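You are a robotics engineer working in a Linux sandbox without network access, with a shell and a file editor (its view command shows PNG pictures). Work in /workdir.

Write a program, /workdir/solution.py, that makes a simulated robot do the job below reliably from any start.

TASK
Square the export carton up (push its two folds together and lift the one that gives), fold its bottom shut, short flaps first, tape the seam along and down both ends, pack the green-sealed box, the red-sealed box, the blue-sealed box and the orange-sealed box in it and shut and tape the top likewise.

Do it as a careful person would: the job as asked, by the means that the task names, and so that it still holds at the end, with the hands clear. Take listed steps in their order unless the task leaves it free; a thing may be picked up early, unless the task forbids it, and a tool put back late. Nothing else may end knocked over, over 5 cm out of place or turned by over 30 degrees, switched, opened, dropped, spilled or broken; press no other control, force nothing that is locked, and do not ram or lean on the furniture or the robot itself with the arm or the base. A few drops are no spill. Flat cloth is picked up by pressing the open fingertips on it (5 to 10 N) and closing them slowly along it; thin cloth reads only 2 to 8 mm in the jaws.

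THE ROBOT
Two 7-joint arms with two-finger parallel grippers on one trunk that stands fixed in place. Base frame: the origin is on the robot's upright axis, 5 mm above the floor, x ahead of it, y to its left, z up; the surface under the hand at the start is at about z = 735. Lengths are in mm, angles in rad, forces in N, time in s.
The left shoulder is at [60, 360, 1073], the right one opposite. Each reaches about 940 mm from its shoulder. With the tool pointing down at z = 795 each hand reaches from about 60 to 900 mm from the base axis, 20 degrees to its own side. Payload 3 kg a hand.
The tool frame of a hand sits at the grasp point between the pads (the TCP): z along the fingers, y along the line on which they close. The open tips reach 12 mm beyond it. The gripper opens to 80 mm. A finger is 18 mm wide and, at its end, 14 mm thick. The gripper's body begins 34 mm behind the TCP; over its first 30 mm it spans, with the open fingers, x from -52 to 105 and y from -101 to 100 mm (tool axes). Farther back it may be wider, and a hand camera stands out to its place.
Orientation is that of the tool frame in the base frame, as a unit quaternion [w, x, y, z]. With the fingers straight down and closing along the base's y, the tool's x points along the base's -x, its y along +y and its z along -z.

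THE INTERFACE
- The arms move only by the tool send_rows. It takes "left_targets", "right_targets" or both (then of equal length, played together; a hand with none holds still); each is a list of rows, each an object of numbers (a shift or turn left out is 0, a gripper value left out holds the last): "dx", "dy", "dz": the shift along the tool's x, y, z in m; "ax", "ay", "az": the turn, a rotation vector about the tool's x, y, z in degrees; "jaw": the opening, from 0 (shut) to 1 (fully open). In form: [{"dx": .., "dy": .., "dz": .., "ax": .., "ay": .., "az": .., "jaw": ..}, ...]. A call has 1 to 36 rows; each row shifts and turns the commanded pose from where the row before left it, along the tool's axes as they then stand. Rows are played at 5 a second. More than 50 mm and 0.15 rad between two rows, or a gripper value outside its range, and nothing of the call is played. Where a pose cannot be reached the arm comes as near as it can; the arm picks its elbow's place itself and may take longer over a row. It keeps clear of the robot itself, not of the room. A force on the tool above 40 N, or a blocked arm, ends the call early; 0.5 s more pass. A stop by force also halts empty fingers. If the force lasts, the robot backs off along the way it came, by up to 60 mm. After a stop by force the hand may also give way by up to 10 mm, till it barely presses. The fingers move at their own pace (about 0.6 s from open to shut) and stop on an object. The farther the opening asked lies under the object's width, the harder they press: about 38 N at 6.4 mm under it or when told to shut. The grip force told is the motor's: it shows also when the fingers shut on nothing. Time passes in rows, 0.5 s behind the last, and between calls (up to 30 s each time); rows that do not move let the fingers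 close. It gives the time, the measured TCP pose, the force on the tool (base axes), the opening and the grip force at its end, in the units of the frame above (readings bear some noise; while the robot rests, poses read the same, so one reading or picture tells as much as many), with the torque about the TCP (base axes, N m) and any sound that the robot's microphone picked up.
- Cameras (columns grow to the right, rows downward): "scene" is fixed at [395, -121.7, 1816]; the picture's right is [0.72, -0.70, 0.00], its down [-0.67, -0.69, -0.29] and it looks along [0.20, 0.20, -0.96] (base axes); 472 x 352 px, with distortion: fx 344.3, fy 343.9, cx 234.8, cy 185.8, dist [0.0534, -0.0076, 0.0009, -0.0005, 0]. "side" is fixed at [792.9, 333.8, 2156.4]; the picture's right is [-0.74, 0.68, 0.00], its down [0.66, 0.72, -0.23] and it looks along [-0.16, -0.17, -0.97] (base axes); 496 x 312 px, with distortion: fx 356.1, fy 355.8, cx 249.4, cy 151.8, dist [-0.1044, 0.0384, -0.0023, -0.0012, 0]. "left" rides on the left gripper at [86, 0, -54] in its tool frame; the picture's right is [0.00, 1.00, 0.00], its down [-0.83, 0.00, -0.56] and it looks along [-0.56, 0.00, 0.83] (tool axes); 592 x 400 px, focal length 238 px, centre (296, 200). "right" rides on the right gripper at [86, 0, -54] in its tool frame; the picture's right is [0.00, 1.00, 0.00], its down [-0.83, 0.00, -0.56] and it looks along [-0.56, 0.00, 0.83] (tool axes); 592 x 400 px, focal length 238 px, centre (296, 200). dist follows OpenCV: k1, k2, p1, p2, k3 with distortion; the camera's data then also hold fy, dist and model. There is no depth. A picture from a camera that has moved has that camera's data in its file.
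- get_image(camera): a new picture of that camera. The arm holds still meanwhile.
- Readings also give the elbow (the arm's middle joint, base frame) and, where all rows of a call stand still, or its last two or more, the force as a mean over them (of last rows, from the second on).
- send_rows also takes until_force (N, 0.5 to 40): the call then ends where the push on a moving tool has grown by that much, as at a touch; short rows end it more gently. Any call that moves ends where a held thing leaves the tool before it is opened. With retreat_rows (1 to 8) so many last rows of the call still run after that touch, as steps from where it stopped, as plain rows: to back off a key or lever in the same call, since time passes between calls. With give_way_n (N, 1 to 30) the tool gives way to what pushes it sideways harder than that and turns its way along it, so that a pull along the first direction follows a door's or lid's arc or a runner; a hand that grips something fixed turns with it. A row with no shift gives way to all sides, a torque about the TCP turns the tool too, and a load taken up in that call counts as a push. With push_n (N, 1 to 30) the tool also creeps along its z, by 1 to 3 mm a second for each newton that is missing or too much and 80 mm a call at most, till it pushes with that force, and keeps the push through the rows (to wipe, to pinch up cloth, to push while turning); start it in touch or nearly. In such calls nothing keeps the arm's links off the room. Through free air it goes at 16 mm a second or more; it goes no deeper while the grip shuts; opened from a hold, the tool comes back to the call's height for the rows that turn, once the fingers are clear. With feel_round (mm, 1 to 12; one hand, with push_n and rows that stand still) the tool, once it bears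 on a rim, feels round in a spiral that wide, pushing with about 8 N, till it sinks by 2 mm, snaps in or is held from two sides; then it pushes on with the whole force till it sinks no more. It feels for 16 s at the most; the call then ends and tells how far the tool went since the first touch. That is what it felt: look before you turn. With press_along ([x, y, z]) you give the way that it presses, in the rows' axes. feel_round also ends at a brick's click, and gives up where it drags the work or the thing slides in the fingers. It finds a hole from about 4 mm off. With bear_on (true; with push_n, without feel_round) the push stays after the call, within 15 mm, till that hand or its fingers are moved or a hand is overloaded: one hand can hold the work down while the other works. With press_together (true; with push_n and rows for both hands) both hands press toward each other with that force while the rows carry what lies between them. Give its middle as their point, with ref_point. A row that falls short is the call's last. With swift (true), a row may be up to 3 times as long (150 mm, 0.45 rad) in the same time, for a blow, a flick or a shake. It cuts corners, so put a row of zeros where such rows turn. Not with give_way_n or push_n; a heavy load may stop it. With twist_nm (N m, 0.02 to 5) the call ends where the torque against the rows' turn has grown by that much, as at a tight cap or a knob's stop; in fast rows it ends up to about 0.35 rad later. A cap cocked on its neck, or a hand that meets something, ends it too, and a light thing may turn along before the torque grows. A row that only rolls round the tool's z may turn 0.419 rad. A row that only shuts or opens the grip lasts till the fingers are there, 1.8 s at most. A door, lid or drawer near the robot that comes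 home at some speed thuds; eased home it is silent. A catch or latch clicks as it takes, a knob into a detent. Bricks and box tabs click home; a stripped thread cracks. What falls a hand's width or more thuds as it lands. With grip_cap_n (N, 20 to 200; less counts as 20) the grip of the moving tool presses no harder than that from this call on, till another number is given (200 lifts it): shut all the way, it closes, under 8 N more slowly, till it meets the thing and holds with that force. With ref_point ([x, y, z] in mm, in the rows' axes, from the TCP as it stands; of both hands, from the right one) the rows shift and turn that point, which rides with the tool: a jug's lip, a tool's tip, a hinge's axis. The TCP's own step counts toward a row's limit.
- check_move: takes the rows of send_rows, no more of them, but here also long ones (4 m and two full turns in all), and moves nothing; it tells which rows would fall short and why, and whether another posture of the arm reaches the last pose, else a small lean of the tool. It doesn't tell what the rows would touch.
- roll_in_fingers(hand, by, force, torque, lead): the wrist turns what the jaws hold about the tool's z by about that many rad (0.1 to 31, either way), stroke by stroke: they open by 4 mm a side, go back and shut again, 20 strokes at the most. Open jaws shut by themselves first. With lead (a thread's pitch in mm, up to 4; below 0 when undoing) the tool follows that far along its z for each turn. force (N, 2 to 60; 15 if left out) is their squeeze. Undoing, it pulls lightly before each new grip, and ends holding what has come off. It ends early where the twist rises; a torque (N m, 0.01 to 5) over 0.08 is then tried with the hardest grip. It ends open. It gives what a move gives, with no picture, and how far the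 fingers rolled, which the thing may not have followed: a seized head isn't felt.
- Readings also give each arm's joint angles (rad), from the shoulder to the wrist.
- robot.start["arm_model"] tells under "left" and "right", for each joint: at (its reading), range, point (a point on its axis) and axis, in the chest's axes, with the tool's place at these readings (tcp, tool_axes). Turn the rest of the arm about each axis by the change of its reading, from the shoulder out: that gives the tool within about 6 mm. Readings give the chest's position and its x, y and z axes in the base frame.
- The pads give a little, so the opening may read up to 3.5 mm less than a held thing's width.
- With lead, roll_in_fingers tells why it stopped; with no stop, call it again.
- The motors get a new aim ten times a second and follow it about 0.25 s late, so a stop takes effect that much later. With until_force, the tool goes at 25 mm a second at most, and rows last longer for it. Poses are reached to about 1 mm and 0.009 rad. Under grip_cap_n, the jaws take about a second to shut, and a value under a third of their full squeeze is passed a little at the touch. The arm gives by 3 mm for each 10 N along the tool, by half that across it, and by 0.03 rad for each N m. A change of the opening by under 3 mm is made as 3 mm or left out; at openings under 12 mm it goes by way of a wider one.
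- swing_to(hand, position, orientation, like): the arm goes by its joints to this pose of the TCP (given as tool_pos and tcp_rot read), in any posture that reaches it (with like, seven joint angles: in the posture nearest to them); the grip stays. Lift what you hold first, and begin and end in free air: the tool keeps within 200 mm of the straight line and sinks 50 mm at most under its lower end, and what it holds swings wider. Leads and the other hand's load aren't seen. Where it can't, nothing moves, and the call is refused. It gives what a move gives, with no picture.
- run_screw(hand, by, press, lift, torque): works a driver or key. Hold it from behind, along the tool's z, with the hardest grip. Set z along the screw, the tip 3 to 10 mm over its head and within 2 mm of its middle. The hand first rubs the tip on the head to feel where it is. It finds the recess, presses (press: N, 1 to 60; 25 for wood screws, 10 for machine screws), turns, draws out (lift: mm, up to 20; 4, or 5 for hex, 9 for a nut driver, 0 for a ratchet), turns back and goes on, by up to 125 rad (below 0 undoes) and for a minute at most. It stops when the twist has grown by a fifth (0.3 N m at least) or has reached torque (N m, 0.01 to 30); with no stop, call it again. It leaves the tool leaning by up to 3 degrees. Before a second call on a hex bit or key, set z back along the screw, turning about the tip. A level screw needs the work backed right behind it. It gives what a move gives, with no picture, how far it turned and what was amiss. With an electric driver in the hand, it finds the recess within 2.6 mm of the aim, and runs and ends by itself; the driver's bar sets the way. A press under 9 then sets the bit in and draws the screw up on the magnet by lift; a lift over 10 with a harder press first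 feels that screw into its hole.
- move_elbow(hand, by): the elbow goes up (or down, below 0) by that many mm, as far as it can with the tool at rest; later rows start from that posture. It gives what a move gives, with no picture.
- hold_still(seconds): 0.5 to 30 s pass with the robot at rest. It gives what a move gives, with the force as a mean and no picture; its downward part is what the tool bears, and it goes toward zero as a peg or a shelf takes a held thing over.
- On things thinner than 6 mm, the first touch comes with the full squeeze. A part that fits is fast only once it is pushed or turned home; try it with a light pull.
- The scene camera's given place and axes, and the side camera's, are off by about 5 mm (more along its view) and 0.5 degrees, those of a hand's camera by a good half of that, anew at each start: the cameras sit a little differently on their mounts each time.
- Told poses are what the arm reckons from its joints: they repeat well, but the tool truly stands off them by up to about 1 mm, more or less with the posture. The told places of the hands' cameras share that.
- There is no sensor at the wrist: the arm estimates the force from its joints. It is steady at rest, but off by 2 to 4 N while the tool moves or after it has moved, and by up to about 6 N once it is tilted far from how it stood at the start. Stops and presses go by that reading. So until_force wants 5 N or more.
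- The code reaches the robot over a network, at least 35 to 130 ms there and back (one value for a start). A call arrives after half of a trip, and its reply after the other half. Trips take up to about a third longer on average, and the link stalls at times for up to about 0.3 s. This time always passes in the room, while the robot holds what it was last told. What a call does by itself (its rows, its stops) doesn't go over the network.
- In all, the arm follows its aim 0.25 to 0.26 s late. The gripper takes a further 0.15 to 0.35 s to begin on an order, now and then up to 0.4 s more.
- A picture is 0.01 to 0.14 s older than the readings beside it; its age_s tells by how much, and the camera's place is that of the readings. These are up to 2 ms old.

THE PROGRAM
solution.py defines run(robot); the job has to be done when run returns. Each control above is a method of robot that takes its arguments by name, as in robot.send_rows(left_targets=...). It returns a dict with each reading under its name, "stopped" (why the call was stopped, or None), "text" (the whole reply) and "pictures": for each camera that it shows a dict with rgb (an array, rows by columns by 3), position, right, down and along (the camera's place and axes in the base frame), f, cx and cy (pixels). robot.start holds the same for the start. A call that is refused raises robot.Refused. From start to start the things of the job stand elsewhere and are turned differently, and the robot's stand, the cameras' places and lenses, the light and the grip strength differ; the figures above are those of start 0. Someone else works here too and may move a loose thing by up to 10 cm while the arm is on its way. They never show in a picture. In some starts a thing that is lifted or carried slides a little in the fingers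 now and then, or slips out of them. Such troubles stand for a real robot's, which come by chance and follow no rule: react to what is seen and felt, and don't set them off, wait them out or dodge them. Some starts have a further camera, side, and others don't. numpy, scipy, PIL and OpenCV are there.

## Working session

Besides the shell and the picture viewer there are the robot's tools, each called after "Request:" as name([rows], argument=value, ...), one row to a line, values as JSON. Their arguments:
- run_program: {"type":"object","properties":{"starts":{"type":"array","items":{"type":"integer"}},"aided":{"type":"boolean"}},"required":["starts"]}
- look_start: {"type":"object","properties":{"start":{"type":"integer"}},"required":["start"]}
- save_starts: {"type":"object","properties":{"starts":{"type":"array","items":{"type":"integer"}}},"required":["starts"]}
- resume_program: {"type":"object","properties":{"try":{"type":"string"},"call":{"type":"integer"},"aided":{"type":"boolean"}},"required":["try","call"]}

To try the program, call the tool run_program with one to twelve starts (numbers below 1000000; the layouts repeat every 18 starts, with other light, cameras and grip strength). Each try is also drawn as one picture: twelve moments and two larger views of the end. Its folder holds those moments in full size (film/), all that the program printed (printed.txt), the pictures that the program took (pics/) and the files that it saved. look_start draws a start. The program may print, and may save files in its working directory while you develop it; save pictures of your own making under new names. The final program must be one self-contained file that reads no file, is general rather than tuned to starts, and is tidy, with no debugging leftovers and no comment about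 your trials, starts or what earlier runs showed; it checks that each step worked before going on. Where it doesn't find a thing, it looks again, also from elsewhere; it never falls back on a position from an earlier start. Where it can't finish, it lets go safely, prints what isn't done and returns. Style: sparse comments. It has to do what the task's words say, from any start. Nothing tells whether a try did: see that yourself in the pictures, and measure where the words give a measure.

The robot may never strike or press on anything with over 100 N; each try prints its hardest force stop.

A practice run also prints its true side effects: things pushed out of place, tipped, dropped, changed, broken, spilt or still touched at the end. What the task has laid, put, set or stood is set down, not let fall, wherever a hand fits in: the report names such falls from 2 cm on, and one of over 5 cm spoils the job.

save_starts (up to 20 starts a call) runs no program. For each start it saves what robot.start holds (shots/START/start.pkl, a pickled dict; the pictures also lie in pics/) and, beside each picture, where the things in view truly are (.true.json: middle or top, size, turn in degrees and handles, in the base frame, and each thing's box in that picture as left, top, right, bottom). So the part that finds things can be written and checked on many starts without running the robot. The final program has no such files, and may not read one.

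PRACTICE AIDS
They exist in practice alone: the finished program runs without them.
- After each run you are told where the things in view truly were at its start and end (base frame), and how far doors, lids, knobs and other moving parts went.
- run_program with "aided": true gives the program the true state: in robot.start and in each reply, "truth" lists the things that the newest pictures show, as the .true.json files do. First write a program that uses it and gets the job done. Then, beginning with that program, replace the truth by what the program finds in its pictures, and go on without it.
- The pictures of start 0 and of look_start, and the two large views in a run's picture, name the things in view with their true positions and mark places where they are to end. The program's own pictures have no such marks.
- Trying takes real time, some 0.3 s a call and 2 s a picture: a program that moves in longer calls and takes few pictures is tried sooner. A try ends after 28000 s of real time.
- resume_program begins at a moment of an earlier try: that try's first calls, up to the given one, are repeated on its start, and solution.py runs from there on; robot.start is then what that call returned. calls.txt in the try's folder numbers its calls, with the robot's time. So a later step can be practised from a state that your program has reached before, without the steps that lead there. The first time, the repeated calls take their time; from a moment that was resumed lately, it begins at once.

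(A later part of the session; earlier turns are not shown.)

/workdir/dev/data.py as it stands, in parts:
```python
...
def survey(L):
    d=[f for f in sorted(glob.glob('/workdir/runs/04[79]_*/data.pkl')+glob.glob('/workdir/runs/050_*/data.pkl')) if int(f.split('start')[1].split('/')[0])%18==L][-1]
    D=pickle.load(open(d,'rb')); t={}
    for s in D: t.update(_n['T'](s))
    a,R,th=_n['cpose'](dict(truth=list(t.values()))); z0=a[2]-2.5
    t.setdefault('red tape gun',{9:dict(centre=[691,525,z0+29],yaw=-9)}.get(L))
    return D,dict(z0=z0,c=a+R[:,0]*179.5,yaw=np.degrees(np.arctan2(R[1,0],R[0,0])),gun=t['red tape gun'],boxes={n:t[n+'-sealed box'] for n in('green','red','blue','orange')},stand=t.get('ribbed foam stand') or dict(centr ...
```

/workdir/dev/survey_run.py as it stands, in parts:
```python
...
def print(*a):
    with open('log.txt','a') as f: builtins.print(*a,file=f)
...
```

```bash
cd /workdir && for f in sq su fl tp ov pk tc; do echo "#### $f"; cat dev/$f.py; done
```

```text
#### sq
def square(robot,b,z0,home,u1):
    a,R,th=cpose(b.last); u=unit(R[:,0]*A(1,1,0)); a[2]=z0
    dirn=lambda g:u*cosd(g)+Z*sind(g)
    def L(p,t):
        R=frame(-Z*cosd(t)+u*sind(t),x=u); return (p+Z*16*sind(t)-R@A(9,0,12),R,80)
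    def Rr(p,t,g):
        R=frame(-Z*cosd(t)-u*sind(t),y=-u); return (p-R@A(0,-g/2,12),R,g)
    def vee(Bp,th,ga,t,g):
        e1,e2,n1,n2=-dirn(th+ga),-dirn(ga),dirn(th+ga-90),dirn(ga+90)
        s=np.linalg.lstsq(np.c_[e1,-e2],g*dirn(-t)-3.5*(n1-n2),rcond=None)[0]
        return Rr(Bp+s[0]*e1+3.5*n1,t,g)
    B=a+359*u
    b.move(left=L(a-10*u+80*Z,5),right=Rr(B+10*u+200*Z,12,60),say=0)
    b.move(left=L(a-5*u+25*Z,5),right=Rr(B+5*u+25*Z,12,60),say=0)
    b.move(left=L(a-3*u+1*Z,5),right=Rr(B+3*u+8*Z,12,60),step=5,say=0)
    b.move(left=L(a+17*u-1*Z,5),right=Rr(B-17*u+10*Z,12,60),step=2); show(b.last)
    def arc(th,k,dz=0):
        Bp=B+Z*(3.5+WW*sind(th)); ap=B-u*(LL+WW*cosd(th))+2*Z; d=unit(Bp-ap)
        return L(ap+u*k-2*Z,np.interp(th,[20,70],[5,43])),Rr(Bp-d*k+Z*dz,12,60)
    l,r=zip(*[arc(th,np.interp(th,[8,22,45,60],[17,12,6,4])) for th in(4,8,14,22,32,45,60)])
    b.move(left=list(l),right=list(r),step=5,turn=3); show(b.last,60)
    l,r=zip(*[arc(th,k) for th,k in((45,1),(30,-1),(20,-4),(15,-8))])
    b.move(left=list(l),right=list(r),step=8); show(b.last,'back')
    b.move(right=Rr(B-u*6+Z*14,25,56),step=5); show(b.last,'under')
    for th,ga,g in((20,0,50),(30,8,45),(34,18,40),(34,28,34),(32,40,28)):
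        v=LL*dirn(ga)+WW*dirn(ga+th); Bp=B+Z*(6+v[2]); ap=B-u*(v@u); d=unit(v)
        t=25+ga/4.5
        b.move(left=L(ap+u*1,min(43,8+ga)),right=vee(Bp,th,ga,t,g) if ga>20 else Rr(Bp-dirn(90-t)*24+u*2,t,g),step=10); show(b.last,(th,ga))
    b.move(right=[(None,None,0)]*6,left=[L(ap-u*k*2,43) for k in range(6)],grip_cap_n=20); show(b.last,'pinch')
    if b.last['right_gripper_width']<4: raise Halt
    b.move(right=Rr(B-u*120+Z*380,0,0),left=L(ap-u*150+Z*100,20),step=15); show(b.last,'hang')
    u=u1
    b.move(right=Rr(home+Z*350,0,0),left=(A(500,560,1050),DOWN),step=25); show(b.last,'over')
    b.move(right=Rr(home+Z*300,0,0),until_force=5,step=3); show(b.last,'down')
    b.move(right=[(None,None,30)]*3); show(b.last,'open')
    for th in(35,45,60,80,100,120,135):
        v=LL*dirn(0)+WW*dirn(th); ga=90-np.degrees(np.arctan2(v[2],v@u)); Bp=home+Z*(2+np.linalg.norm(v))
        b.move(right=vee(Bp-Z*3,th,ga,(90-ga-th/2)*.6,30),step=6); show(b.last,th)
    show(robot.hold_still(seconds=12))
    for th in(125,110,95,85):
        Bp=home-u*WW+3.5*Z+LL*dirn(180-th)
        b.move(right=vee(Bp,th,180-th,-10,30),step=10); show(b.last,th)
    b.move(right=(b.cmd['right'][0]+Z*40-Y*30,None)); show(b.last,'free')
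#### su
def standup(robot,b,z0,c1,u1):
    c,R,th=centre(b.last); w=unit(R[:,1]*A(1,1,0)); v=np.cross(Z,w)
    H=frame(w,x=-v); G=c-w*127+R[:,0]*106.5; E=c+w*149; E[2]=z0
    b.move(left=[(G-w*60+Z*60,H,40),(G-w*60,H)]); b.move(left=(G,H),step=10); show(b.last)
    b.move(left=[(G,H,0)]*6,grip_cap_n=20); show(b.last,'pinch')
    if b.last['left_gripper_width']<.5: print('thin')
    E1=c1-w*106; E1[2]=z0
    P=lambda E,a:(E+rot(v,a)@(G-E0),rot(v,a)@H); E0=E
    b.move(left=[P(E+(E1-E)*k+Z*15*k,36*k) for k in np.linspace(0,1,8)[1:]],step=15,turn=3); show(b.last,'hang')
    for a in(36,45,55,65,75,85,90):
        b.move(left=P(E1-Z*2*(a<90),a),step=10,turn=3); show(b.last,a)
    yaw=np.degrees(np.arctan2(np.cross(w,u1)[2],w@u1)); p,R=P(E1,90)
    b.move(left=[(c1+rot(Z,yaw*k)@(p-c1),rot(Z,yaw*k)@R) for k in np.linspace(0,1,13)[1:]],turn=4); show(b.last,'yawed')
    b.move(left=[(None,None,30)]*3); b.move(left=(b.cmd['left'][0]+Z*60,None)); show(b.last,'free')
#### fl
up=lambda P,d:(P[0]+Z*d,)+P[1:]
def box(b):
    c,R,th=centre(b.last); u=unit(R[:,0]*A(1,1,0)); v=np.cross(Z,u); return c+Z*75.5,u*np.sign(u[1]),v*np.sign(v[1])
def flap(hinge,out,a,rad,tilt,gap,inner=False,back=0):
    # fingertips on a flap folded in by a; camera outward
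    R=frame(-Z*cosd(tilt)-out*sind(tilt),x=out); n=out*cosd(a)+Z*sind(a); e=Z*cosd(a)-out*sind(a)
    if not inner and a<-tilt:
        return (hinge+75*e+3.5*n+R@A(9+back,0,75-rad-12),R,gap)
    if inner: n=-n
    return (hinge+rad*e+n*((0 if inner else 3.5)+back)+R@A(9*np.sign(n@R[:,0]),0,-12),R,gap)
def spread(robot,b,deep=90):
    top,u,v=box(b)
    F=lambda s,a,back=0: flap(top+s*v*WW/2,s*v,a,62,np.interp(-a,[0,40],[14,20]),60,True,back)
    b.move(**both(lambda s:[up(F(s,-30),60),up(F(s,0,8),50),F(s,0,8)]),step=20)
    for a in range(30,deep+1,15):
        b.move(**both(lambda s:F(s,-a)),step=5,say=a>70); show(b.last,-a)
    show(robot.hold_still(seconds=3))
    b.move(**both(lambda s:[F(s,-60),F(s,-30),up(F(s,-30),60)]),step=10); show(b.last,'rest')
def shorts(robot,b,deep=150):
    top,u,v=box(b)
    F=lambda s,a,back=0: flap(top-3.5*Z+s*u*LL/2,s*u,a,np.interp(a,[60,135,165],[60,40,32]),np.interp(a,[90,150],[22,12]),60,False,back)
    b.move(**both(lambda s:[up(F(s,0,15),45),F(s,0,15)]),step=20)
    for a in range(30,deep+1,15):
        b.move(**both(lambda s:F(s,a)),step=5,say=a>100)
        if a>100: show(b.last,a)
    show(robot.hold_still(seconds=25))
    b.move(**both(lambda s:[F(s,120),F(s,100),F(s,70),up(F(s,30),50)]),step=10); show(b.last,'rest')
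def longs(robot,b):
    top,u,v=box(b)
    F=lambda s,a,back=0: flap(top+s*v*WW/2,s*v,a,np.interp(a,[-50,0,30,90],[62,52,55,45]),np.interp(a,[-15,0,40,90],[0,5,18,25]),60,False,back)
    b.move(**both(lambda s:[up(F(s,-55,15),70),F(s,-55,15)]),step=20)
    for a in(-40,-20,0,10,20,30,45,70,90):
        b.move(**both(lambda s:F(s,a)),step=5); show(b.last,a)
    robot.get_image(camera='left')
    show(robot.hold_still(seconds=25))
    b.move(**both(lambda s:[F(s,60),F(s,30),up(F(s,30),50)]),step=10); show(b.last,'rest')
#### tp
def seam(b):
    c,R,th=centre(b.last); u=unit(R[:,0]*A(1,1,0)); u*=np.sign(u[0]); return c+Z*79,u,np.cross(Z,u)
def tapes(r):
    print('    TAPE',[{k:v for k,v in t.items() if k!='box'} for t in r['truth'] if 'tape' in t['name'] or 'seam' in t['name']])
def holder(top,s,v):
    def H(x,y,z,yaw,t,gap=80):
        o=rot(Z,-yaw)@s; R=frame(-Z*cosd(t)-o*sind(t),x=o); return (top+s*x+v*y+Z*z-R@A(9,0,12),R,gap)
    return H
#### ov
def flip(robot,b,z0,c0,yaw0,h0=128,sq=4.5):
    v=rot(Z,yaw0)@Y
    def P(k,g,psi,gap):
        if k<0:
            R=frame(v-Z,x=-Z); return (g-v*(78.25+gap)-R@A(-9,0,12),R,0)
        e=rot(v,psi)@-Z; phi=-6*cosd(psi); R=frame(-v*cosd(phi)-e*sind(phi),x=e)
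        return (g+v*(78.25+gap+abs(9*sind(phi)))-R@A(0,0,12),R,60)
    g0=A(c0[0],c0[1],z0+h0); g1=A(c0[0],c0[1],z0+229-h0); air=A(c0[0]+30,c0[1],z0+300)
    def Q(tag):
        show(b.last,tag); print('      ',*[np.degrees(b.last[h+'_joint angles']).round() for h in SIDE])
    mix=lambda a,b,n:[[x+(y-x)*i/n for x,y in zip(a,b)] for i in range(1,n+1)]
    for h,k in SIDE.items(): swing(b,h,up(P(k,g0,0,50),150))
    b.move(**both(lambda k:[up(P(k,g0,0,30),60),P(k,g0,0,15)]),step=20)
    b.move(**both(lambda k:P(k,g0,0,-sq)),step=4); Q('sq')
    keys=[(g0,0),(g0+Z*20,0),(g0+Z*140,0),(air,0),(air,60),(air,120),(air,180),(g1+Z*140,180),(g1+Z*10,180),(g1-Z,180)]
    for a,c in zip(keys,keys[1:]):
        b.move(**both(lambda k:[P(k,*m,-sq) for m in mix(a,c,10)])); Q(c[1:])
    b.move(**both(lambda k:P(k,g1,180,15)),step=4); Q('free')
    b.move(**both(lambda k:[up(P(k,g1,180,40),60),up(P(k,g1,180,50),200)]),step=20); Q('up')
#### pk
def pack(robot,b,z0):
    t0=T(b.last)
    for n,(vin,vpush,vend,drop) in zip(('green','red','blue','orange'),((28,28,28,-1),(-18,28,10,-1),(-30,1,0,14),(-42,-30,-32,14))):
        top,u,v=box(b); c=top*A(1,1,0)+Z*z0
        t=t0[n+'-sealed box']; e=rot(Z,t['yaw'])@X; e*=-np.sign(e[0]); p=np.array(t['centre'])+Z*63-e*10
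        R=frame(-Z,x=e); u=u*-np.sign(u[0]); R1=frame(-Z,x=u)
        b.move(right=[(p+Z*150,R,46),(p+Z*25,R)]); b.move(right=(p,R),step=8); b.move(right=[(p,R,0)],grip_cap_n=25)
        f0=robot.hold_still(seconds=1)['right_force']
        b.move(right=(p+Z*45,R),step=8); print(f0,robot.hold_still(seconds=1)['right_force'],T(b.last).get(n+'-sealed box'))
        P=lambda y,z:(c-u*14+v*y+Z*(133+z),R1)
        b.move(right=[(A(p[0],p[1],z0+380),R),P(vin,247),P(vin,160)],step=25); robot.get_image(camera='right')
        b.move(right=[P(vin,40)],step=10); show(b.last)
        b.move(right=[P(vin if abs(vin)<35 else vend,max(drop,3))],step=5); show(b.last)
        b.move(right=[P(vpush,max(drop,3))],step=5); b.move(right=[P(vend,max(drop,3)),P(vend,drop)],step=5); show(b.last)
        b.move(right=[P(vend,drop)+(29,)]*3); b.move(right=P(vend,120),step=15); b.look('right'); show(b.last)
        for k,t in T(b.last).items():
            if 'sealed' in k: print('      ',k,(np.array(t['centre'])-c)@np.c_[u,v,Z],t['yaw'])
#### tc
def shorts2(robot,b):
    top,u,v=box(b)
    F=lambda s,a,back=0: flap(top-3.5*Z+s*u*LL/2,s*u,a,np.interp(a,[30,100],[60,50]),22,60,False,back)
    for h,k in SIDE.items(): swing(b,h,up(F(k,0,40),80))
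    b.move(**both(lambda s:[up(F(s,0,15),45),F(s,0,15)]),step=20)
    for a in(20,40,60,80,95,102,106):
        b.move(**both(lambda s:F(s,a)),step=5,say=a>70); show(b.last,a)
    show(robot.hold_still(seconds=28))
    b.move(**both(lambda s:[F(s,70),F(s,45),up(F(s,20),60)]),step=10); show(b.last,'rest')
def longs2(robot,b):
    top,u,v=box(b)
    F=lambda s,a,back=0: flap(top+s*v*WW/2,s*v,a,np.interp(a,[-50,0,30,90],[62,52,52,42]),np.interp(a,[-15,0,40,90],[0,5,18,25]),60,False,back)
    R=frame(-Z*cosd(20)-v*sind(20),x=v); H=lambda z:(top+v*40+Z*z-R@A(9,0,12),R,80)
    b.move(left=H(110),right=up(F(-1,-55,15),90))
    b.move(left=H(45),right=F(-1,-55,15),step=20); b.move(left=H(-2),step=5); show(b.last,'held')
    for a in(-40,-20,0,20,45,55):
        b.move(right=F(-1,a),step=5); show(b.last,a)
    b.move(left=[H(70),up(F(1,-55,15),50),F(1,-55,15)],step=15); show(b.last)
    for a in(-40,-20,0,20,45,55):
        b.move(left=F(1,a),step=5); show(b.last,a)
    for a in(70,90):
        b.move(**both(lambda s:F(s,a)),step=5); show(b.last,a)
    show(robot.hold_still(seconds=25))
    b.move(**both(lambda s:[F(s,60),F(s,30),up(F(s,30),50)]),step=10); show(b.last,'rest')
```

```bash
cd /workdir && awk '/^def main/,0' runs/038_start5/solution.py; for f in survey_run data cam truth kin; do echo "#### $f"; cat dev/$f.py; done; cat mont.py crop.py
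```

```text
def main(robot,b):
    top,s,v=seam(b); z0=739.3; H=holder(top,s,v)
    b.move(**both(lambda k:[(top+Z*140+k*Y*200,None)]))
    G0=rot(Z,20); g=A(657,533,z0+29); tilt=16
    R=G0@frame(A(sind(tilt),0,-cosd(tilt)),x=X); p=g+G0@GRIP
    swing(b,'left',(p+300*Z-Y*80,R))
    b.move(left=[(p+120*Z,R,50)],right=H(55,0,80,45,30)); b.move(left=(p,R),right=H(55,0,-6,45,30),step=10)
    b.move(left=(p,R,0),grip_cap_n=200)
    b.move(left=(p+100*Z,R),step=10); b.look('left'); tapes(b.last)
    Gp=lambda x,z,beta: gunpose(top+s*(x+2)+Z*(z+2),s,beta)
    way=[(p+100*Z,R),(p+300*Z-Y*60,R),(A(450,350,1150),Gp(0,0,90)[1])]
    b.move(left=way+[Gp(-160,30,90),Gp(-130,-70,92)],step=25,turn=5); print(np.degrees(b.last['left_joint angles']),b.last['left_elbow'])
    b.look('left','side'); tapes(b.last)
    def G(x,z,beta=92):
        b.move(left=Gp(x,z,beta),step=3,turn=2,say=0); print('   ',x,z,beta,(b.force('left')@np.c_[s,Z]).round(1),b.last['left_gripper_width'],round(np.degrees(b.last['left_joint angles'][6])),round(b.last['left_torque']@v,2))
    for z in(-70,-40,-10): G(-116,z)
    for x,z in((-116,-3),(-114,2),(-110,6),(-104,7),(-70,7)): G(x,z)
    b.move(right=[H(55,0,40,45,30),H(0,-62,25,90,45)],step=15); b.move(right=[H(0,-62,-6,90,45)],step=5); show(b.last)
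    for x,beta in((-30,80),(30,60),(60,50),(85,42),(100,42)): G(x,7,beta)
    for x,z in((106,6),(112,2),(114,-3),(115,-10),(115,-25),(115,-40),(115,-55),(115,-68)): G(x,z,42)
    show(b.last); print(np.degrees(b.last['left_joint angles']),b.last['left_elbow'])
    for beta in (48,54,60): G(116+max(0,beta-53)*.4,-68,beta)
    G(150,-55,60)
    b.move(left=[Gp(150,20,70),Gp(100,60,90)],right=[H(0,-110,80,90,15)],step=15); b.look('right'); show(b.last)
    b.move(left=way[::-1],step=25,turn=5); b.move(left=(p,R),step=8); b.move(left=[(p,R,50)]*4+[(p+Z*150,R)]); b.look('left'); tapes(b.last)
    b.move(right=[H(120,-60,50,45,0)],step=15); b.look('right'); show(b.last)
    b.move(right=[H(-120,-60,50,135,0)],step=15); b.look('right'); show(b.last)
#### survey_run
import numpy as np, cv2, json, pickle
from scipy.spatial.transform import Rotation as Rot
np.set_printoptions(precision=1,suppress=True,linewidth=200)
A=lambda *v: np.array(v,float)
def unit(v):
    v=np.asarray(v,float); return v/np.linalg.norm(v)
def rot(axis,deg): return Rot.from_rotvec(unit(axis)*np.radians(deg)).as_matrix()
X,Y,Z=np.eye(3)
DOWN=np.diag([-1.,1,-1])
def quat(q): return Rot.from_quat([q[1],q[2],q[3],q[0]]).as_matrix()
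def frame(z,x=None,y=None):
    z=unit(z)
    if x is not None:
        x=unit(x-z*(z@x)); y=np.cross(z,x)
    else:
        y=unit(y-z*(z@y)); x=np.cross(y,z)
    return np.c_[x,y,z]
class Bot:
    def __init__(s,robot):
        s.r=robot; s.last=robot.start; s.cmd={}; s.jaw={}
        s.sync()
    def pose(s,h): return np.array(s.last[h+'_tool_pos'],float),quat(s.last[h+'_tcp_rot'])
    def force(s,h): return np.array(s.last[h+'_force'],float)
    def sync(s):
        for h in('left','right'): s.cmd[h]=s.pose(h)
    def rows(s,h,poses):
        p,R=s.cmd[h]; out=[]
        for w in poses:
            d=R.T@(w[0]-p)/1000; a=np.degrees(Rot.from_matrix(R.T@w[1]).as_rotvec())
            r=dict(dx=d[0],dy=d[1],dz=d[2],ax=a[0],ay=a[1],az=a[2])
            if len(w)>2 and w[2] is not None: r['jaw']=w[2]/80
            out.append({k:float(v) for k,v in r.items()}); p,R=w[0],w[1]
        return out
    def move(s,left=None,right=None,step=35,turn=7,say=True,**kw):
        ways={h:(w if isinstance(w,list) else [w]) for h,w in(('left',left),('right',right)) if w is not None}
        n=max(len(w) for w in ways.values())
        cur={h:s.cmd[h] for h in ways}; path={h:[] for h in ways}; q7={h:s.last[h+'_joint angles'][6] for h in ways}
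        for i in range(n):
            tg={}
            k=1
            for h,w in ways.items():
                t=w[min(i,len(w)-1)]
                p=cur[h][0] if t[0] is None else np.asarray(t[0],float); R=cur[h][1] if t[1] is None else t[1]
                D=cur[h][1].T@R; ax=np.cross(Z,D[:,2]); rv=ax/max(np.linalg.norm(ax),1e-9)*np.arctan2(np.linalg.norm(ax),D[2,2])
                tw=(Rot.from_rotvec(-rv)*Rot.from_matrix(D)).as_rotvec()[2]
                if abs(tw)>1 and abs(q7[h]-tw+.785)>np.pi: tw-=2*np.pi*np.sign(tw)
                rv[2]=tw; q7[h]-=tw
                tg[h]=(p,R,rv,t[2] if len(t)>2 else None)
                k=max(k,int(np.ceil(np.linalg.norm(p-cur[h][0])/step-1e-6)),int(np.ceil(np.degrees(np.linalg.norm(rv))/turn-1e-6)))
            for h,(p,R,rv,j) in tg.items():
                for m in range(1,k+1):
                    path[h].append((cur[h][0]+(p-cur[h][0])*m/k,cur[h][1]@(Rot.from_rotvec(rv*A(1,1,0)*m/k)*Rot.from_rotvec(rv*Z*m/k)).as_matrix(),j))
                cur[h]=(p,R)
        N=len(next(iter(path.values())))
        i=0
        while i<N:
            a={h+'_targets':s.rows(h,path[h][i:i+36]) for h in path}
            s.last=s.r.send_rows(**a,**kw); st=s.last['stopped'] or ''
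            for h in path: s.cmd[h]=path[h][min(i+36,N)-1][:2]
            ex=[l for l in extra(s.last) if l and l not in st and st not in l or l and not st]
            if say or st or ex:
                print('t',s.last['time_s'],' | '.join(f"{h[0]} e{(s.pose(h)[0]-s.cmd[h][0]).round().astype(int)} F{s.force(h).round().astype(int)} w{s.last[h+'_gripper_width']}" for h in path),st[:80],*[l[:300] for l in ex])
            if st:
                for h in path: s.cmd[h]=s.pose(h)
                if 'left the tool' in st:
                    i+=int(st.split()[3]); continue
                if 'passed its limit' in st or 'block' in st: s.sync(); raise Halt(st)
                break
            for h in path:
                if np.linalg.norm(s.pose(h)[0]-s.cmd[h][0])>8+.6*np.linalg.norm(s.force(h)): print('SHORT',h,s.pose(h)[0],s.cmd[h][0],np.degrees(s.last[h+'_joint angles'])); s.sync(); raise Halt('short')
            i+=36
        return s.last
    def check(s,**w):
        r=s.r.check_move(**{h+'_targets':s.rows(h,v) for h,v in w.items()}); print('CHECK',r['text'][:600]); return r
    def look(s,*cams):
        for c in cams: s.r.get_image(camera=c)
        s.last=s.r.hold_still(seconds=.5)
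class Halt(Exception): pass
def run(robot):
    b=Bot(robot)
    try: main(robot,b)
    except Halt as e:
        show(b.last,'HALT')
        for c in('left','right','scene'): robot.get_image(camera=c)
CAM=A(86,0,-54); CAL=unit(A(-.56,0,.83))
def view(target,direction,dist,xhint):
    d=unit(direction); 
    y=unit(np.cross(d,xhint)); R=frame(d,y=y)@rot(Y,np.degrees(np.arcsin(.56)))
    return (np.asarray(target)-d*dist-R@CAM,R)
def T(r): return {t['name'].replace('export carton ',''):t for t in r.get('truth',[])}
def show(r,tag=''):
    t=T(r)
    try:
        a,R,th=cpose(r); c=a+R@A(LL/2+WW/2*cosd(th),0,WW/2*sind(th)); ps=f"th={th:.0f} c{c.round()} u{(R[:,0]*100).round()} w{(R[:,1]*100).round()}"
    except Exception as e: ps='?'
    print('   ',tag,ps,' '.join(f"{''.join(w[0] for w in n.split()[:2])}={v['now']:.0f}" for n,v in sorted(t.items()) if 'flap' in n and abs(v['now'])>1.5),[l for l in r['text'].split('\n') if 'sound' in l or 'heard' in l] or '')
sind=lambda a:np.sin(np.radians(a)); cosd=lambda a:np.cos(np.radians(a))
def extra(r):
    ks=('time_s','left_','right_','chest','stops so','left joints allow','right joints allow')
    return [l for l in r['text'].split('\n') if not l.startswith(ks)]
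ROLLER=A(141.5,-50.5,0); GRIP=A(-40,-17.5,0)
def gunpose(p,s,beta,tilt=16):
    xg=-(s*cosd(beta)+Z*sind(beta)); zg=np.cross(Z,s); G=np.c_[xg,np.cross(zg,xg),zg]
    return (p+G@(GRIP-ROLLER),G@frame(A(sind(tilt),0,-cosd(tilt)),x=X))
import builtins
def print(*a):
    with open('log.txt','a') as f: builtins.print(*a,file=f)
from scipy.optimize import least_squares
LL,WW=209.5,149.5
def cpose(r):
    t=T(r); th=None
    for n in('left wall','right wall','back wall'):
        if n in t: th=t[n]['now'] if n!='back wall' else 180-t[n]['now']
    d=A(WW*cosd(th),0,WW*sind(th)); C=A(LL,0,0)
    M={'left wall':d,'back wall':C+d,'right wall':C}
    for e,s in(('top',1),('bottom',-1)):
        M.update({f'front {e} flap':C/2+s*75.5*Y,f'back {e} flap':C/2+d+s*75.5*Y,f'left {e} flap':d/2+s*72*Y,f'right {e} flap':C+d/2+s*72*Y})
    a=np.array([M[n] for n in M if n in t]); q=np.array([t[n]['pivot'] for n in M if n in t])
    R=Rot.align_vectors(q-q.mean(0),a-a.mean(0))[0].as_matrix()
    return q.mean(0)-R@a.mean(0),R,th

def centre(r):
    a,R,th=cpose(r); return a+R@A(LL/2+WW/2*cosd(th),0,WW/2*sind(th)),R,th
SIDE=dict(left=1,right=-1)
def both(f): return {h:f(s) for h,s in SIDE.items()}
class Kin:
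    def __init__(s,start,h):
        m=start['arm_model'][h]; c=np.array(start['chest position']); s.at=A(*m['at']); s.rng=np.array(m['range'])
        s.pt=np.array(m['point'])+c; s.ax=np.array([unit(j) for j in m['axis']]); s.tcp=np.array(m['tcp'])+c; s.R=np.array(m['tool_axes']).T
    def fk(s,q):
        R=np.eye(3);t=np.zeros(3);P=[];W=[]
        for p,a,r in zip(s.pt,s.ax,Rot.from_rotvec(s.ax*(q-s.at)[:,None]).as_matrix()):
            P.append(R@p+t);W.append(R@a); t=t+R@(p-r@p); R=R@r
        return R@s.tcp+t,R@s.R,np.array(P),np.array(W)
    def ik(s,p,R,q,n=40):
        mid=s.rng.mean(1); half=(s.rng[:,1]-s.rng[:,0])/2
        for i in range(n):
            t,r,P,W=s.fk(q); e=np.r_[(p-t)/300,Rot.from_matrix(R@r.T).as_rotvec()]
            J=np.r_[np.cross(W,t-P).T/300,W.T]; Ji=J.T@np.linalg.inv(J@J.T+1e-3*np.eye(6))
            d=Ji@e-(np.eye(7)-Ji@J)@(((q-mid)/half)**7*.3+q*A(0,0,.1,0,.03,0,0))*(i<n-6)
            q=np.clip(q+d*min(1,.4/max(abs(d).max(),1e-9)),s.rng[:,0],s.rng[:,1])
        return q,np.linalg.norm(e)*300
    def best(s,p,R):
        c=[s.ik(p,R,A(0,0,0,2,0,1,k)) for k in(-2.8,-.8,1.2)]
        return min(c,key=lambda v:v[1]+abs(v[0][2])+.3*abs(v[0][4])+.3*abs(v[0][6]+.785))
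def swing(b,h,P,like=None):
    q,e=Kin(b.r.start,h).best(P[0],P[1]) if like is None else (np.radians(like),0)
    x=Rot.from_matrix(P[1]).as_quat()
    b.last=b.r.swing_to(hand=h,position=[float(v) for v in P[0]],orientation=[float(v) for v in np.roll(x,1)],like=[float(v) for v in q])
    print('swing',b.last['time_s'],h,round(e),np.degrees(q).round(),np.degrees(b.last[h+'_joint angles']).round(),(b.pose(h)[0]-P[0]).round(1),extra(b.last))
    b.cmd[h]=(P[0],P[1])
def main(robot,b):
    D=[]
    def snap(tag,*hs):
        for h in hs:
            r=robot.get_image(camera=h); D.append(dict(tag=tag,hand=h,pic=r['pictures'][h],truth=r.get('truth'),pose=b.pose(h),q=b.last[h+'_joint angles'])); TT.update(T(r))
        pickle.dump(D,open('data.pkl','wb'))
    TT=T(robot.start)
    b.move(**{h:(b.pose(h)[0]*A(1,1,0)+Z*1150,None) for h in SIDE})
    d=A(.33,0,-1); home=both(lambda k:view(A(590,100+200*k,740),d,510,-X))
    b.move(**home); snap('wide','left','right')
    b.move(**both(lambda k:view(A(900,100+200*k,1150),A(1,0,-.1),450,-Z-X))); snap('fwd','left','right')
    b.move(**home)
    t=TT['inside']; a=np.array(TT['front top flap']['pivot']) if 'front top flap' in TT else None
    a,R,th=cpose(dict(truth=list(TT.values()))); c=a+R[:,0]*180; z0=[v for n,v in TT.items() if 'sealed' in n][0]['centre'][2]-66.9
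    for h,k in SIDE.items():
        o='left' if k<0 else 'right'
        b.move(**{o:(A(480,100-k*380,1130),DOWN)})
        for yaw,dist,tl in((0,400,15),(-70*k,350,20),(45*k,400,25)):
            xh=rot(Z,yaw)@-X; dd=-Z+unit((c-A(60,360*k,0))*A(1,1,0))*max(0,np.linalg.norm(c[:2]-A(60,360*k))-500)/450-xh*np.tan(np.radians(tl))
            b.move(**{h:view(c,dd,dist,xh)}); snap('carton',h); print(h,yaw,np.degrees(b.last[h+'_joint angles']))
        b.move(**{h:(A(480,100+k*380,1130),DOWN)})
    g=[v for n,v in TT.items() if 'gun' in n][0]; G0=rot(Z,g['yaw'])
    swing(b,'left',(A(520,380,1100),G0@frame(-Z,x=X)))
    bx=[v for n,v in TT.items() if 'sealed' in n]; m=np.mean([v['centre'] for v in bx],0)+Z*63; e=rot(Z,bx[0]['yaw'])@X; e*=-np.sign(e@unit(m-A(60,-360,m[2])))
    b.move(left=view(g['centre'],G0@A(-.15,0,-1),290,G0@X),right=view(m,-Z-e*.35+unit((m-A(60,-360,0))*A(1,1,0))*max(0,np.linalg.norm(m[:2]-A(60,-360))-520)/600,260,e)); snap('gun','left'); snap('boxes','right')
    b.move(**both(lambda k:(A(480,100+k*330,1100),None)))
#### data
import glob,pickle,numpy as np
_n={}; exec(open('/workdir/dev/lib0.py').read(),_n)
def survey(L):
    d=[f for f in sorted(glob.glob('/workdir/runs/04[79]_*/data.pkl')+glob.glob('/workdir/runs/050_*/data.pkl')) if int(f.split('start')[1].split('/')[0])%18==L][-1]
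    D=pickle.load(open(d,'rb')); t={}
    for s in D: t.update(_n['T'](s))
    a,R,th=_n['cpose'](dict(truth=list(t.values()))); z0=a[2]-2.5
    t.setdefault('red tape gun',{9:dict(centre=[691,525,z0+29],yaw=-9)}.get(L))
    return D,dict(z0=z0,c=a+R[:,0]*179.5,yaw=np.degrees(np.arctan2(R[1,0],R[0,0])),gun=t['red tape gun'],boxes={n:t[n+'-sealed box'] for n in('green','red','blue','orange')},stand=t.get('ribbed foam stand') or dict(centre=np.mean([v['centre'] for k,v in t.items() if 'sealed' in k],0),yaw=t['red-sealed box']['yaw']),leaflet=t.get('carton leaflet'),all=t)
#### cam
import numpy as np, json, cv2
from PIL import Image
def load(f):
    c=json.load(open(f.replace('.png','.json'))); c={k:(np.array(v,float) if isinstance(v,list) else v) for k,v in c.items()}
    c['rgb']=np.array(Image.open(f).convert('RGB')); return c
def proj(c,P):
    d=np.asarray(P,float)-c['position']; z=d@c['along']; x=d@c['right']/z; y=d@c['down']/z
    if 'dist' in c:
        k1,k2,p1,p2,k3=c['dist']; r=x*x+y*y; g=1+k1*r+k2*r*r+k3*r**3
        x,y=x*g+2*p1*x*y+p2*(r+2*x*x),y*g+p1*(r+2*y*y)+2*p2*x*y
    return np.stack([c['f']*x+c['cx'],c.get('fy',c['f'])*y+c['cy']],-1)
def rect(c,o,ex,ey,xr,yr,s=4,grid=10):
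    xs=np.arange(xr[0],xr[1],1/s); ys=np.arange(yr[1],yr[0],-1/s)
    P=np.asarray(o)+xs[None,:,None]*np.asarray(ex)+ys[:,None,None]*np.asarray(ey)
    m=(proj(c,P)-.5).astype(np.float32)
    im=cv2.remap(c['rgb'],m[...,0],m[...,1],cv2.INTER_CUBIC); im=(255*(im/255.)**.7).astype(np.uint8)
    if grid:
        for x in range(int(np.ceil(xr[0]/grid))*grid,int(xr[1]),grid):
            for y in range(int(np.ceil(yr[0]/grid))*grid,int(yr[1]),grid):
                p=(int((x-xr[0])*s),int((yr[1]-y)*s)); big=x%(5*grid)==0 and y%(5*grid)==0
                cv2.circle(im,p,2 if big else 1,(255,255,0) if big else (0,255,0),-1)
                if big: cv2.putText(im,f'{x},{y}',(p[0]+3,p[1]-3),0,.4,(255,255,0))
    return im
def ray(c,uv):
    d=c['along']+(uv[0]-c['cx'])/c['f']*c['right']+(uv[1]-c['cy'])/c['f']*c['down']; return d/np.linalg.norm(d)
def tri(obs):
    M=np.zeros((3,3));b=np.zeros(3)
    for c,uv in obs:
        d=ray(c,uv); P=np.eye(3)-np.outer(d,d); M+=P; b+=P@c['position']
    return np.linalg.solve(M,b)
#### truth
import json,glob,pickle
def truth(s):
    th={}
    for f in glob.glob(f'/workdir/shots/{s}/pics/*.true.json'):
        for t in json.load(open(f))['things']: th[t['name'].replace('export carton ','')]=t
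    return th
def start(s): return pickle.load(open(f'/workdir/shots/{s}/start.pkl','rb'))
#### kin
import sys; sys.path.insert(0,'/workdir/dev')
from truth import *
exec(open('/workdir/dev/lib0.py').read()); del print
S=start(5); CH=np.array(S['chest position'])
class Arm:
    def __init__(s,h):
        m=S['arm_model'][h]; s.at=A(*m['at']); s.rng=np.array(m['range'])
        s.pt=np.array(m['point'])+CH; s.ax=np.array([unit(j) for j in m['axis']]); s.tcp=np.array(m['tcp'])+CH; s.R=np.array(m['tool_axes']).T; s.q=s.at.copy()
    def fk(s,q):
        R=np.eye(3);t=np.zeros(3);P=[];W=[]
        for p,a,d in zip(s.pt,s.ax,q-s.at):
            P.append(R@p+t);W.append(R@a); r=Rot.from_rotvec(a*d).as_matrix(); t=t+R@(p-r@p); R=R@r
        return R@s.tcp+t,R@s.R,np.array(P),np.array(W)
    def ik(s,p,R,n=30):
        q=s.q; mid=s.rng.mean(1); half=(s.rng[:,1]-s.rng[:,0])/2
        for i in range(n):
            t,r,P,W=s.fk(q); e=np.r_[(p-t)/300,Rot.from_matrix(R@r.T).as_rotvec()]
            J=np.r_[np.cross(W,t-P).T/300,W.T]; Ji=J.T@np.linalg.inv(J@J.T+1e-3*np.eye(6))
            d=Ji@e-(np.eye(7)-Ji@J)@(((q-mid)/half)**7*.1+((q-mid)/half)*.01)*(i<n-6)
            q=np.clip(q+np.clip(d,-.15,.15),s.rng[:,0]+.0,s.rng[:,1]-.0)
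        s.q=q; return np.linalg.norm(e)*300
    def go(s,p,R,*_):
        t,r,_,_=s.fk(s.q); rv=Rot.from_matrix(r.T@R).as_rotvec(); k=int(max(np.linalg.norm(p-t)/60,np.linalg.norm(rv)/.25))+1
        e=[s.ik(t+(p-t)*i/k,r@Rot.from_rotvec(rv*i/k).as_matrix(),14) for i in range(1,k+1)]
        P=s.fk(s.q)[2]
        return f"err {max(e):.0f}/{e[-1]:.0f} q{np.degrees(s.q).round().astype(int)} el{P[3].round()} wr{P[5].round()}"
if __name__=='__main__':
    print(S['arm_model']['left'])
import sys
from PIL import Image
def mont(files,out,cols=3,scale=1.0):
    ims=[Image.open(f).convert('RGB') for f in files]
    ims=[i.resize((int(i.width*scale),int(i.height*scale)),Image.LANCZOS) for i in ims]
    w=max(i.width for i in ims);h=max(i.height for i in ims)
    rows=(len(ims)+cols-1)//cols
    M=Image.new('RGB',(w*cols,h*rows))
    for k,i in enumerate(ims): M.paste(i,((k%cols)*w,(k//cols)*h))
    M.save(out)
if __name__=='__main__':
    mont(sys.argv[4:],sys.argv[1],int(sys.argv[2]),float(sys.argv[3]))
import sys
from PIL import Image
# crop.py out cols scale file:x0,y0,x1,y1 ...
out,cols,sc=sys.argv[1],int(sys.argv[2]),float(sys.argv[3])
ims=[]
for a in sys.argv[4:]:
    f,_,c=a.partition(':'); i=Image.open(f).convert('RGB')
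    if c: i=i.crop(tuple(map(int,c.split(','))))
    ims.append(i.point(lambda v:255*(v/255)**.7).resize((int(i.width*sc),int(i.height*sc)),Image.LANCZOS))
w=max(i.width for i in ims);h=max(i.height for i in ims)
M=Image.new('RGB',(w*cols,h*((len(ims)+cols-1)//cols)))
for k,i in enumerate(ims): M.paste(i,((k%cols)*w,(k//cols)*h))
M.save(out)
```

View /workdir/start0/pics/000_scene.png

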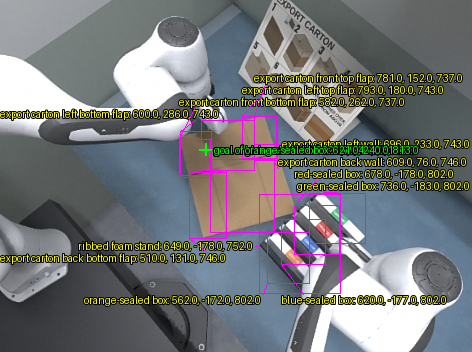

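```bash
cd /workdir && cat > dev/m1.py <<'E'
import sys; sys.path.insert(0,'/workdir/dev')
from data import *
from PIL import Image
def sheet(ims,out,cols,sc=1.):
    ims=[Image.fromarray(i) for i in ims]; ims=[i.resize((int(i.width*sc),int(i.height*sc)),Image.LANCZOS) for i in ims]
    w=max(i.width for i in ims);h=max(i.height for i in ims)
    M=Image.new('RGB',(w*cols,h*((len(ims)+cols-1)//cols)))
    for k,i in enumerate(ims): M.paste(i,((k%cols)*w,(k//cols)*h))
    M.save(out)
E
python3 - <<'E'
import sys; sys.path.insert(0,'/workdir/dev')
from m1 import *
D,t=survey(0)
print([(d['tag'],d['hand']) for d in D]); print({k:(v if k!='rgb' else v.shape) for k,v in D[0]['pic'].items()})
sheet([d['pic']['rgb'] for d in D],'v/a.png',3,1.)
for k,v in t['all'].items(): print(k,{a:b for a,b in v.items() if a not in('name','box')})
E
```

```text
[('wide', 'left'), ('wide', 'right'), ('fwd', 'left'), ('fwd', 'right'), ('carton', 'left'), ('carton', 'left'), ('carton', 'left'), ('carton', 'right'), ('carton', 'right'), ('carton', 'right'), ('gun', 'left'), ('boxes', 'right')]
{'position': array([ 429.4,  299.9, 1223.5]), 'right': array([ 0.,  1., -0.]), 'down': array([ 0.9, -0. ,  0.3]), 'along': array([ 0.3, -0. , -0.9]), 'f': 237.6, 'cx': 296.0, 'cy': 200.0, 'age_s': 0.057, 'rgb': (400, 592, 3)}
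green-sealed box {'centre': [736.0, -183.0, 801.0], 'size': [165.0, 25.0, 126.0], 'yaw': 87.0, 'tilt': 0, 'foot_top_z': [738.0, 864.0]}
inside {'top': [621.0, 240.0, 812.0], 'size': [198.0, 138.0], 'yaw': -119.0}
red-sealed box {'centre': [678.0, -178.0, 801.0], 'size': [165.0, 25.0, 126.0], 'yaw': 87.0, 'tilt': 0, 'foot_top_z': [738.0, 864.0]}
blue-sealed box {'centre': [620.0, -177.0, 801.0], 'size': [165.0, 25.0, 126.0], 'yaw': 87.0, 'tilt': 0, 'foot_top_z': [738.0, 864.0]}
orange-sealed box {'centre': [562.0, -172.0, 801.0], 'size': [165.0, 25.0, 126.0], 'yaw': 87.0, 'tilt': 0, 'foot_top_z': [738.0, 864.0]}
left bottom flap {'centre': [600.0, 286.0, 742.0], 'handles': [[562.0, 280.0, 743.0]], 'moves': 'turns', 'axis': [-0.48, -0.88, 0.03], 'pivot': [633.0, 268.0, 742.0], 'now': 0.0, 'shut_open': [90.0, 0.0]}
front bottom flap {'centre': [582.0, 262.0, 735.0], 'handles': [[572.0, 306.0, 735.0]], 'moves': 'turns', 'axis': [0.48, 0.88, 0.0], 'pivot': [616.0, 243.0, 735.0], 'now': 0.0, 'shut_open': [90.0, 0.0]}
ribbed foam stand {'centre': [649.0, -178.0, 751.0], 'size': [190.0, 236.0, 34.0], 'yaw': 87.0, 'tilt': 0, 'foot_top_z': [734.0, 768.0]}
back bottom flap {'centre': [510.0, 131.0, 744.0], 'handles': [[467.0, 115.0, 744.0]], 'moves': 'turns', 'axis': [-0.48, -0.88, 0.0], 'pivot': [543.0, 112.0, 744.0], 'now': 0.0, 'shut_open': [90.0, 0.0]}
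right wall {'centre': [595.0, 49.0, 738.0], 'moves': 'turns', 'axis': [-0.88, 0.48, 0.0], 'pivot': [631.0, 115.0, 737.0], 'now': 2.0, 'shut_open': [90.0, 0.0]}
back wall {'centre': [609.0, 76.0, 744.0], 'moves': 'turns', 'axis': [-0.88, 0.48, 0.0], 'pivot': [559.0, -16.0, 743.0], 'now': 178.0, 'shut_open': [90.0, 0.0]}
left wall {'centre': [696.0, 233.0, 742.0], 'moves': 'turns', 'axis': [-0.88, 0.48, 0.0], 'pivot': [660.0, 168.0, 743.0], 'now': 2.0, 'shut_open': [90.0, 0.0]}
back top flap {'centre': [709.0, 21.0, 744.0], 'handles': [[735.0, 6.0, 744.0]], 'moves': 'turns', 'axis': [0.48, 0.88, 0.0], 'pivot': [676.0, 39.0, 744.0], 'now': 0.0, 'shut_open': [90.0, 0.0]}
front top flap {'centre': [781.0, 152.0, 735.0], 'handles': [[808.0, 138.0, 735.0]], 'moves': 'turns', 'axis': [-0.48, -0.88, 0.0], 'pivot': [748.0, 170.0, 735.0], 'now': 0.0, 'shut_open': [90.0, 0.0]}
left top flap {'centre': [793.0, 180.0, 742.0], 'handles': [[819.0, 166.0, 742.0]], 'moves': 'turns', 'axis': [0.48, 0.88, -0.03], 'pivot': [759.0, 199.0, 742.0], 'now': 0.0, 'shut_open': [90.0, 0.0]}
red tape gun {'centre': [667.0, 492.0, 763.0], 'size': [307.0, 125.0, 58.0], 'yaw': 3.0, 'tilt': 0, 'foot_top_z': [734.0, 792.0], 'handles': [[574.0, 470.0, 763.0]]}
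right bottom flap {'centre': [499.0, 102.0, 738.0], 'handles': [[484.0, 138.0, 737.0]], 'moves': 'turns', 'axis': [0.48, 0.88, -0.03], 'pivot': [532.0, 84.0, 738.0], 'now': -0.0, 'shut_open': [90.0, 0.0]}
right top flap {'centre': [691.0, -4.0, 738.0], 'handles': [[717.0, -18.0, 738.0]], 'moves': 'turns', 'axis': [-0.48, -0.88, 0.03], 'pivot': [658.0, 15.0, 738.0], 'now': -0.0, 'shut_open': [90.0, 0.0]}
export carton {'centre': [682.0, 207.0, 735.0], 'size': [210.0, 151.0, 4.0], 'yaw': -119.0, 'tilt': 0, 'foot_top_z': [734.0, 737.0]}
```

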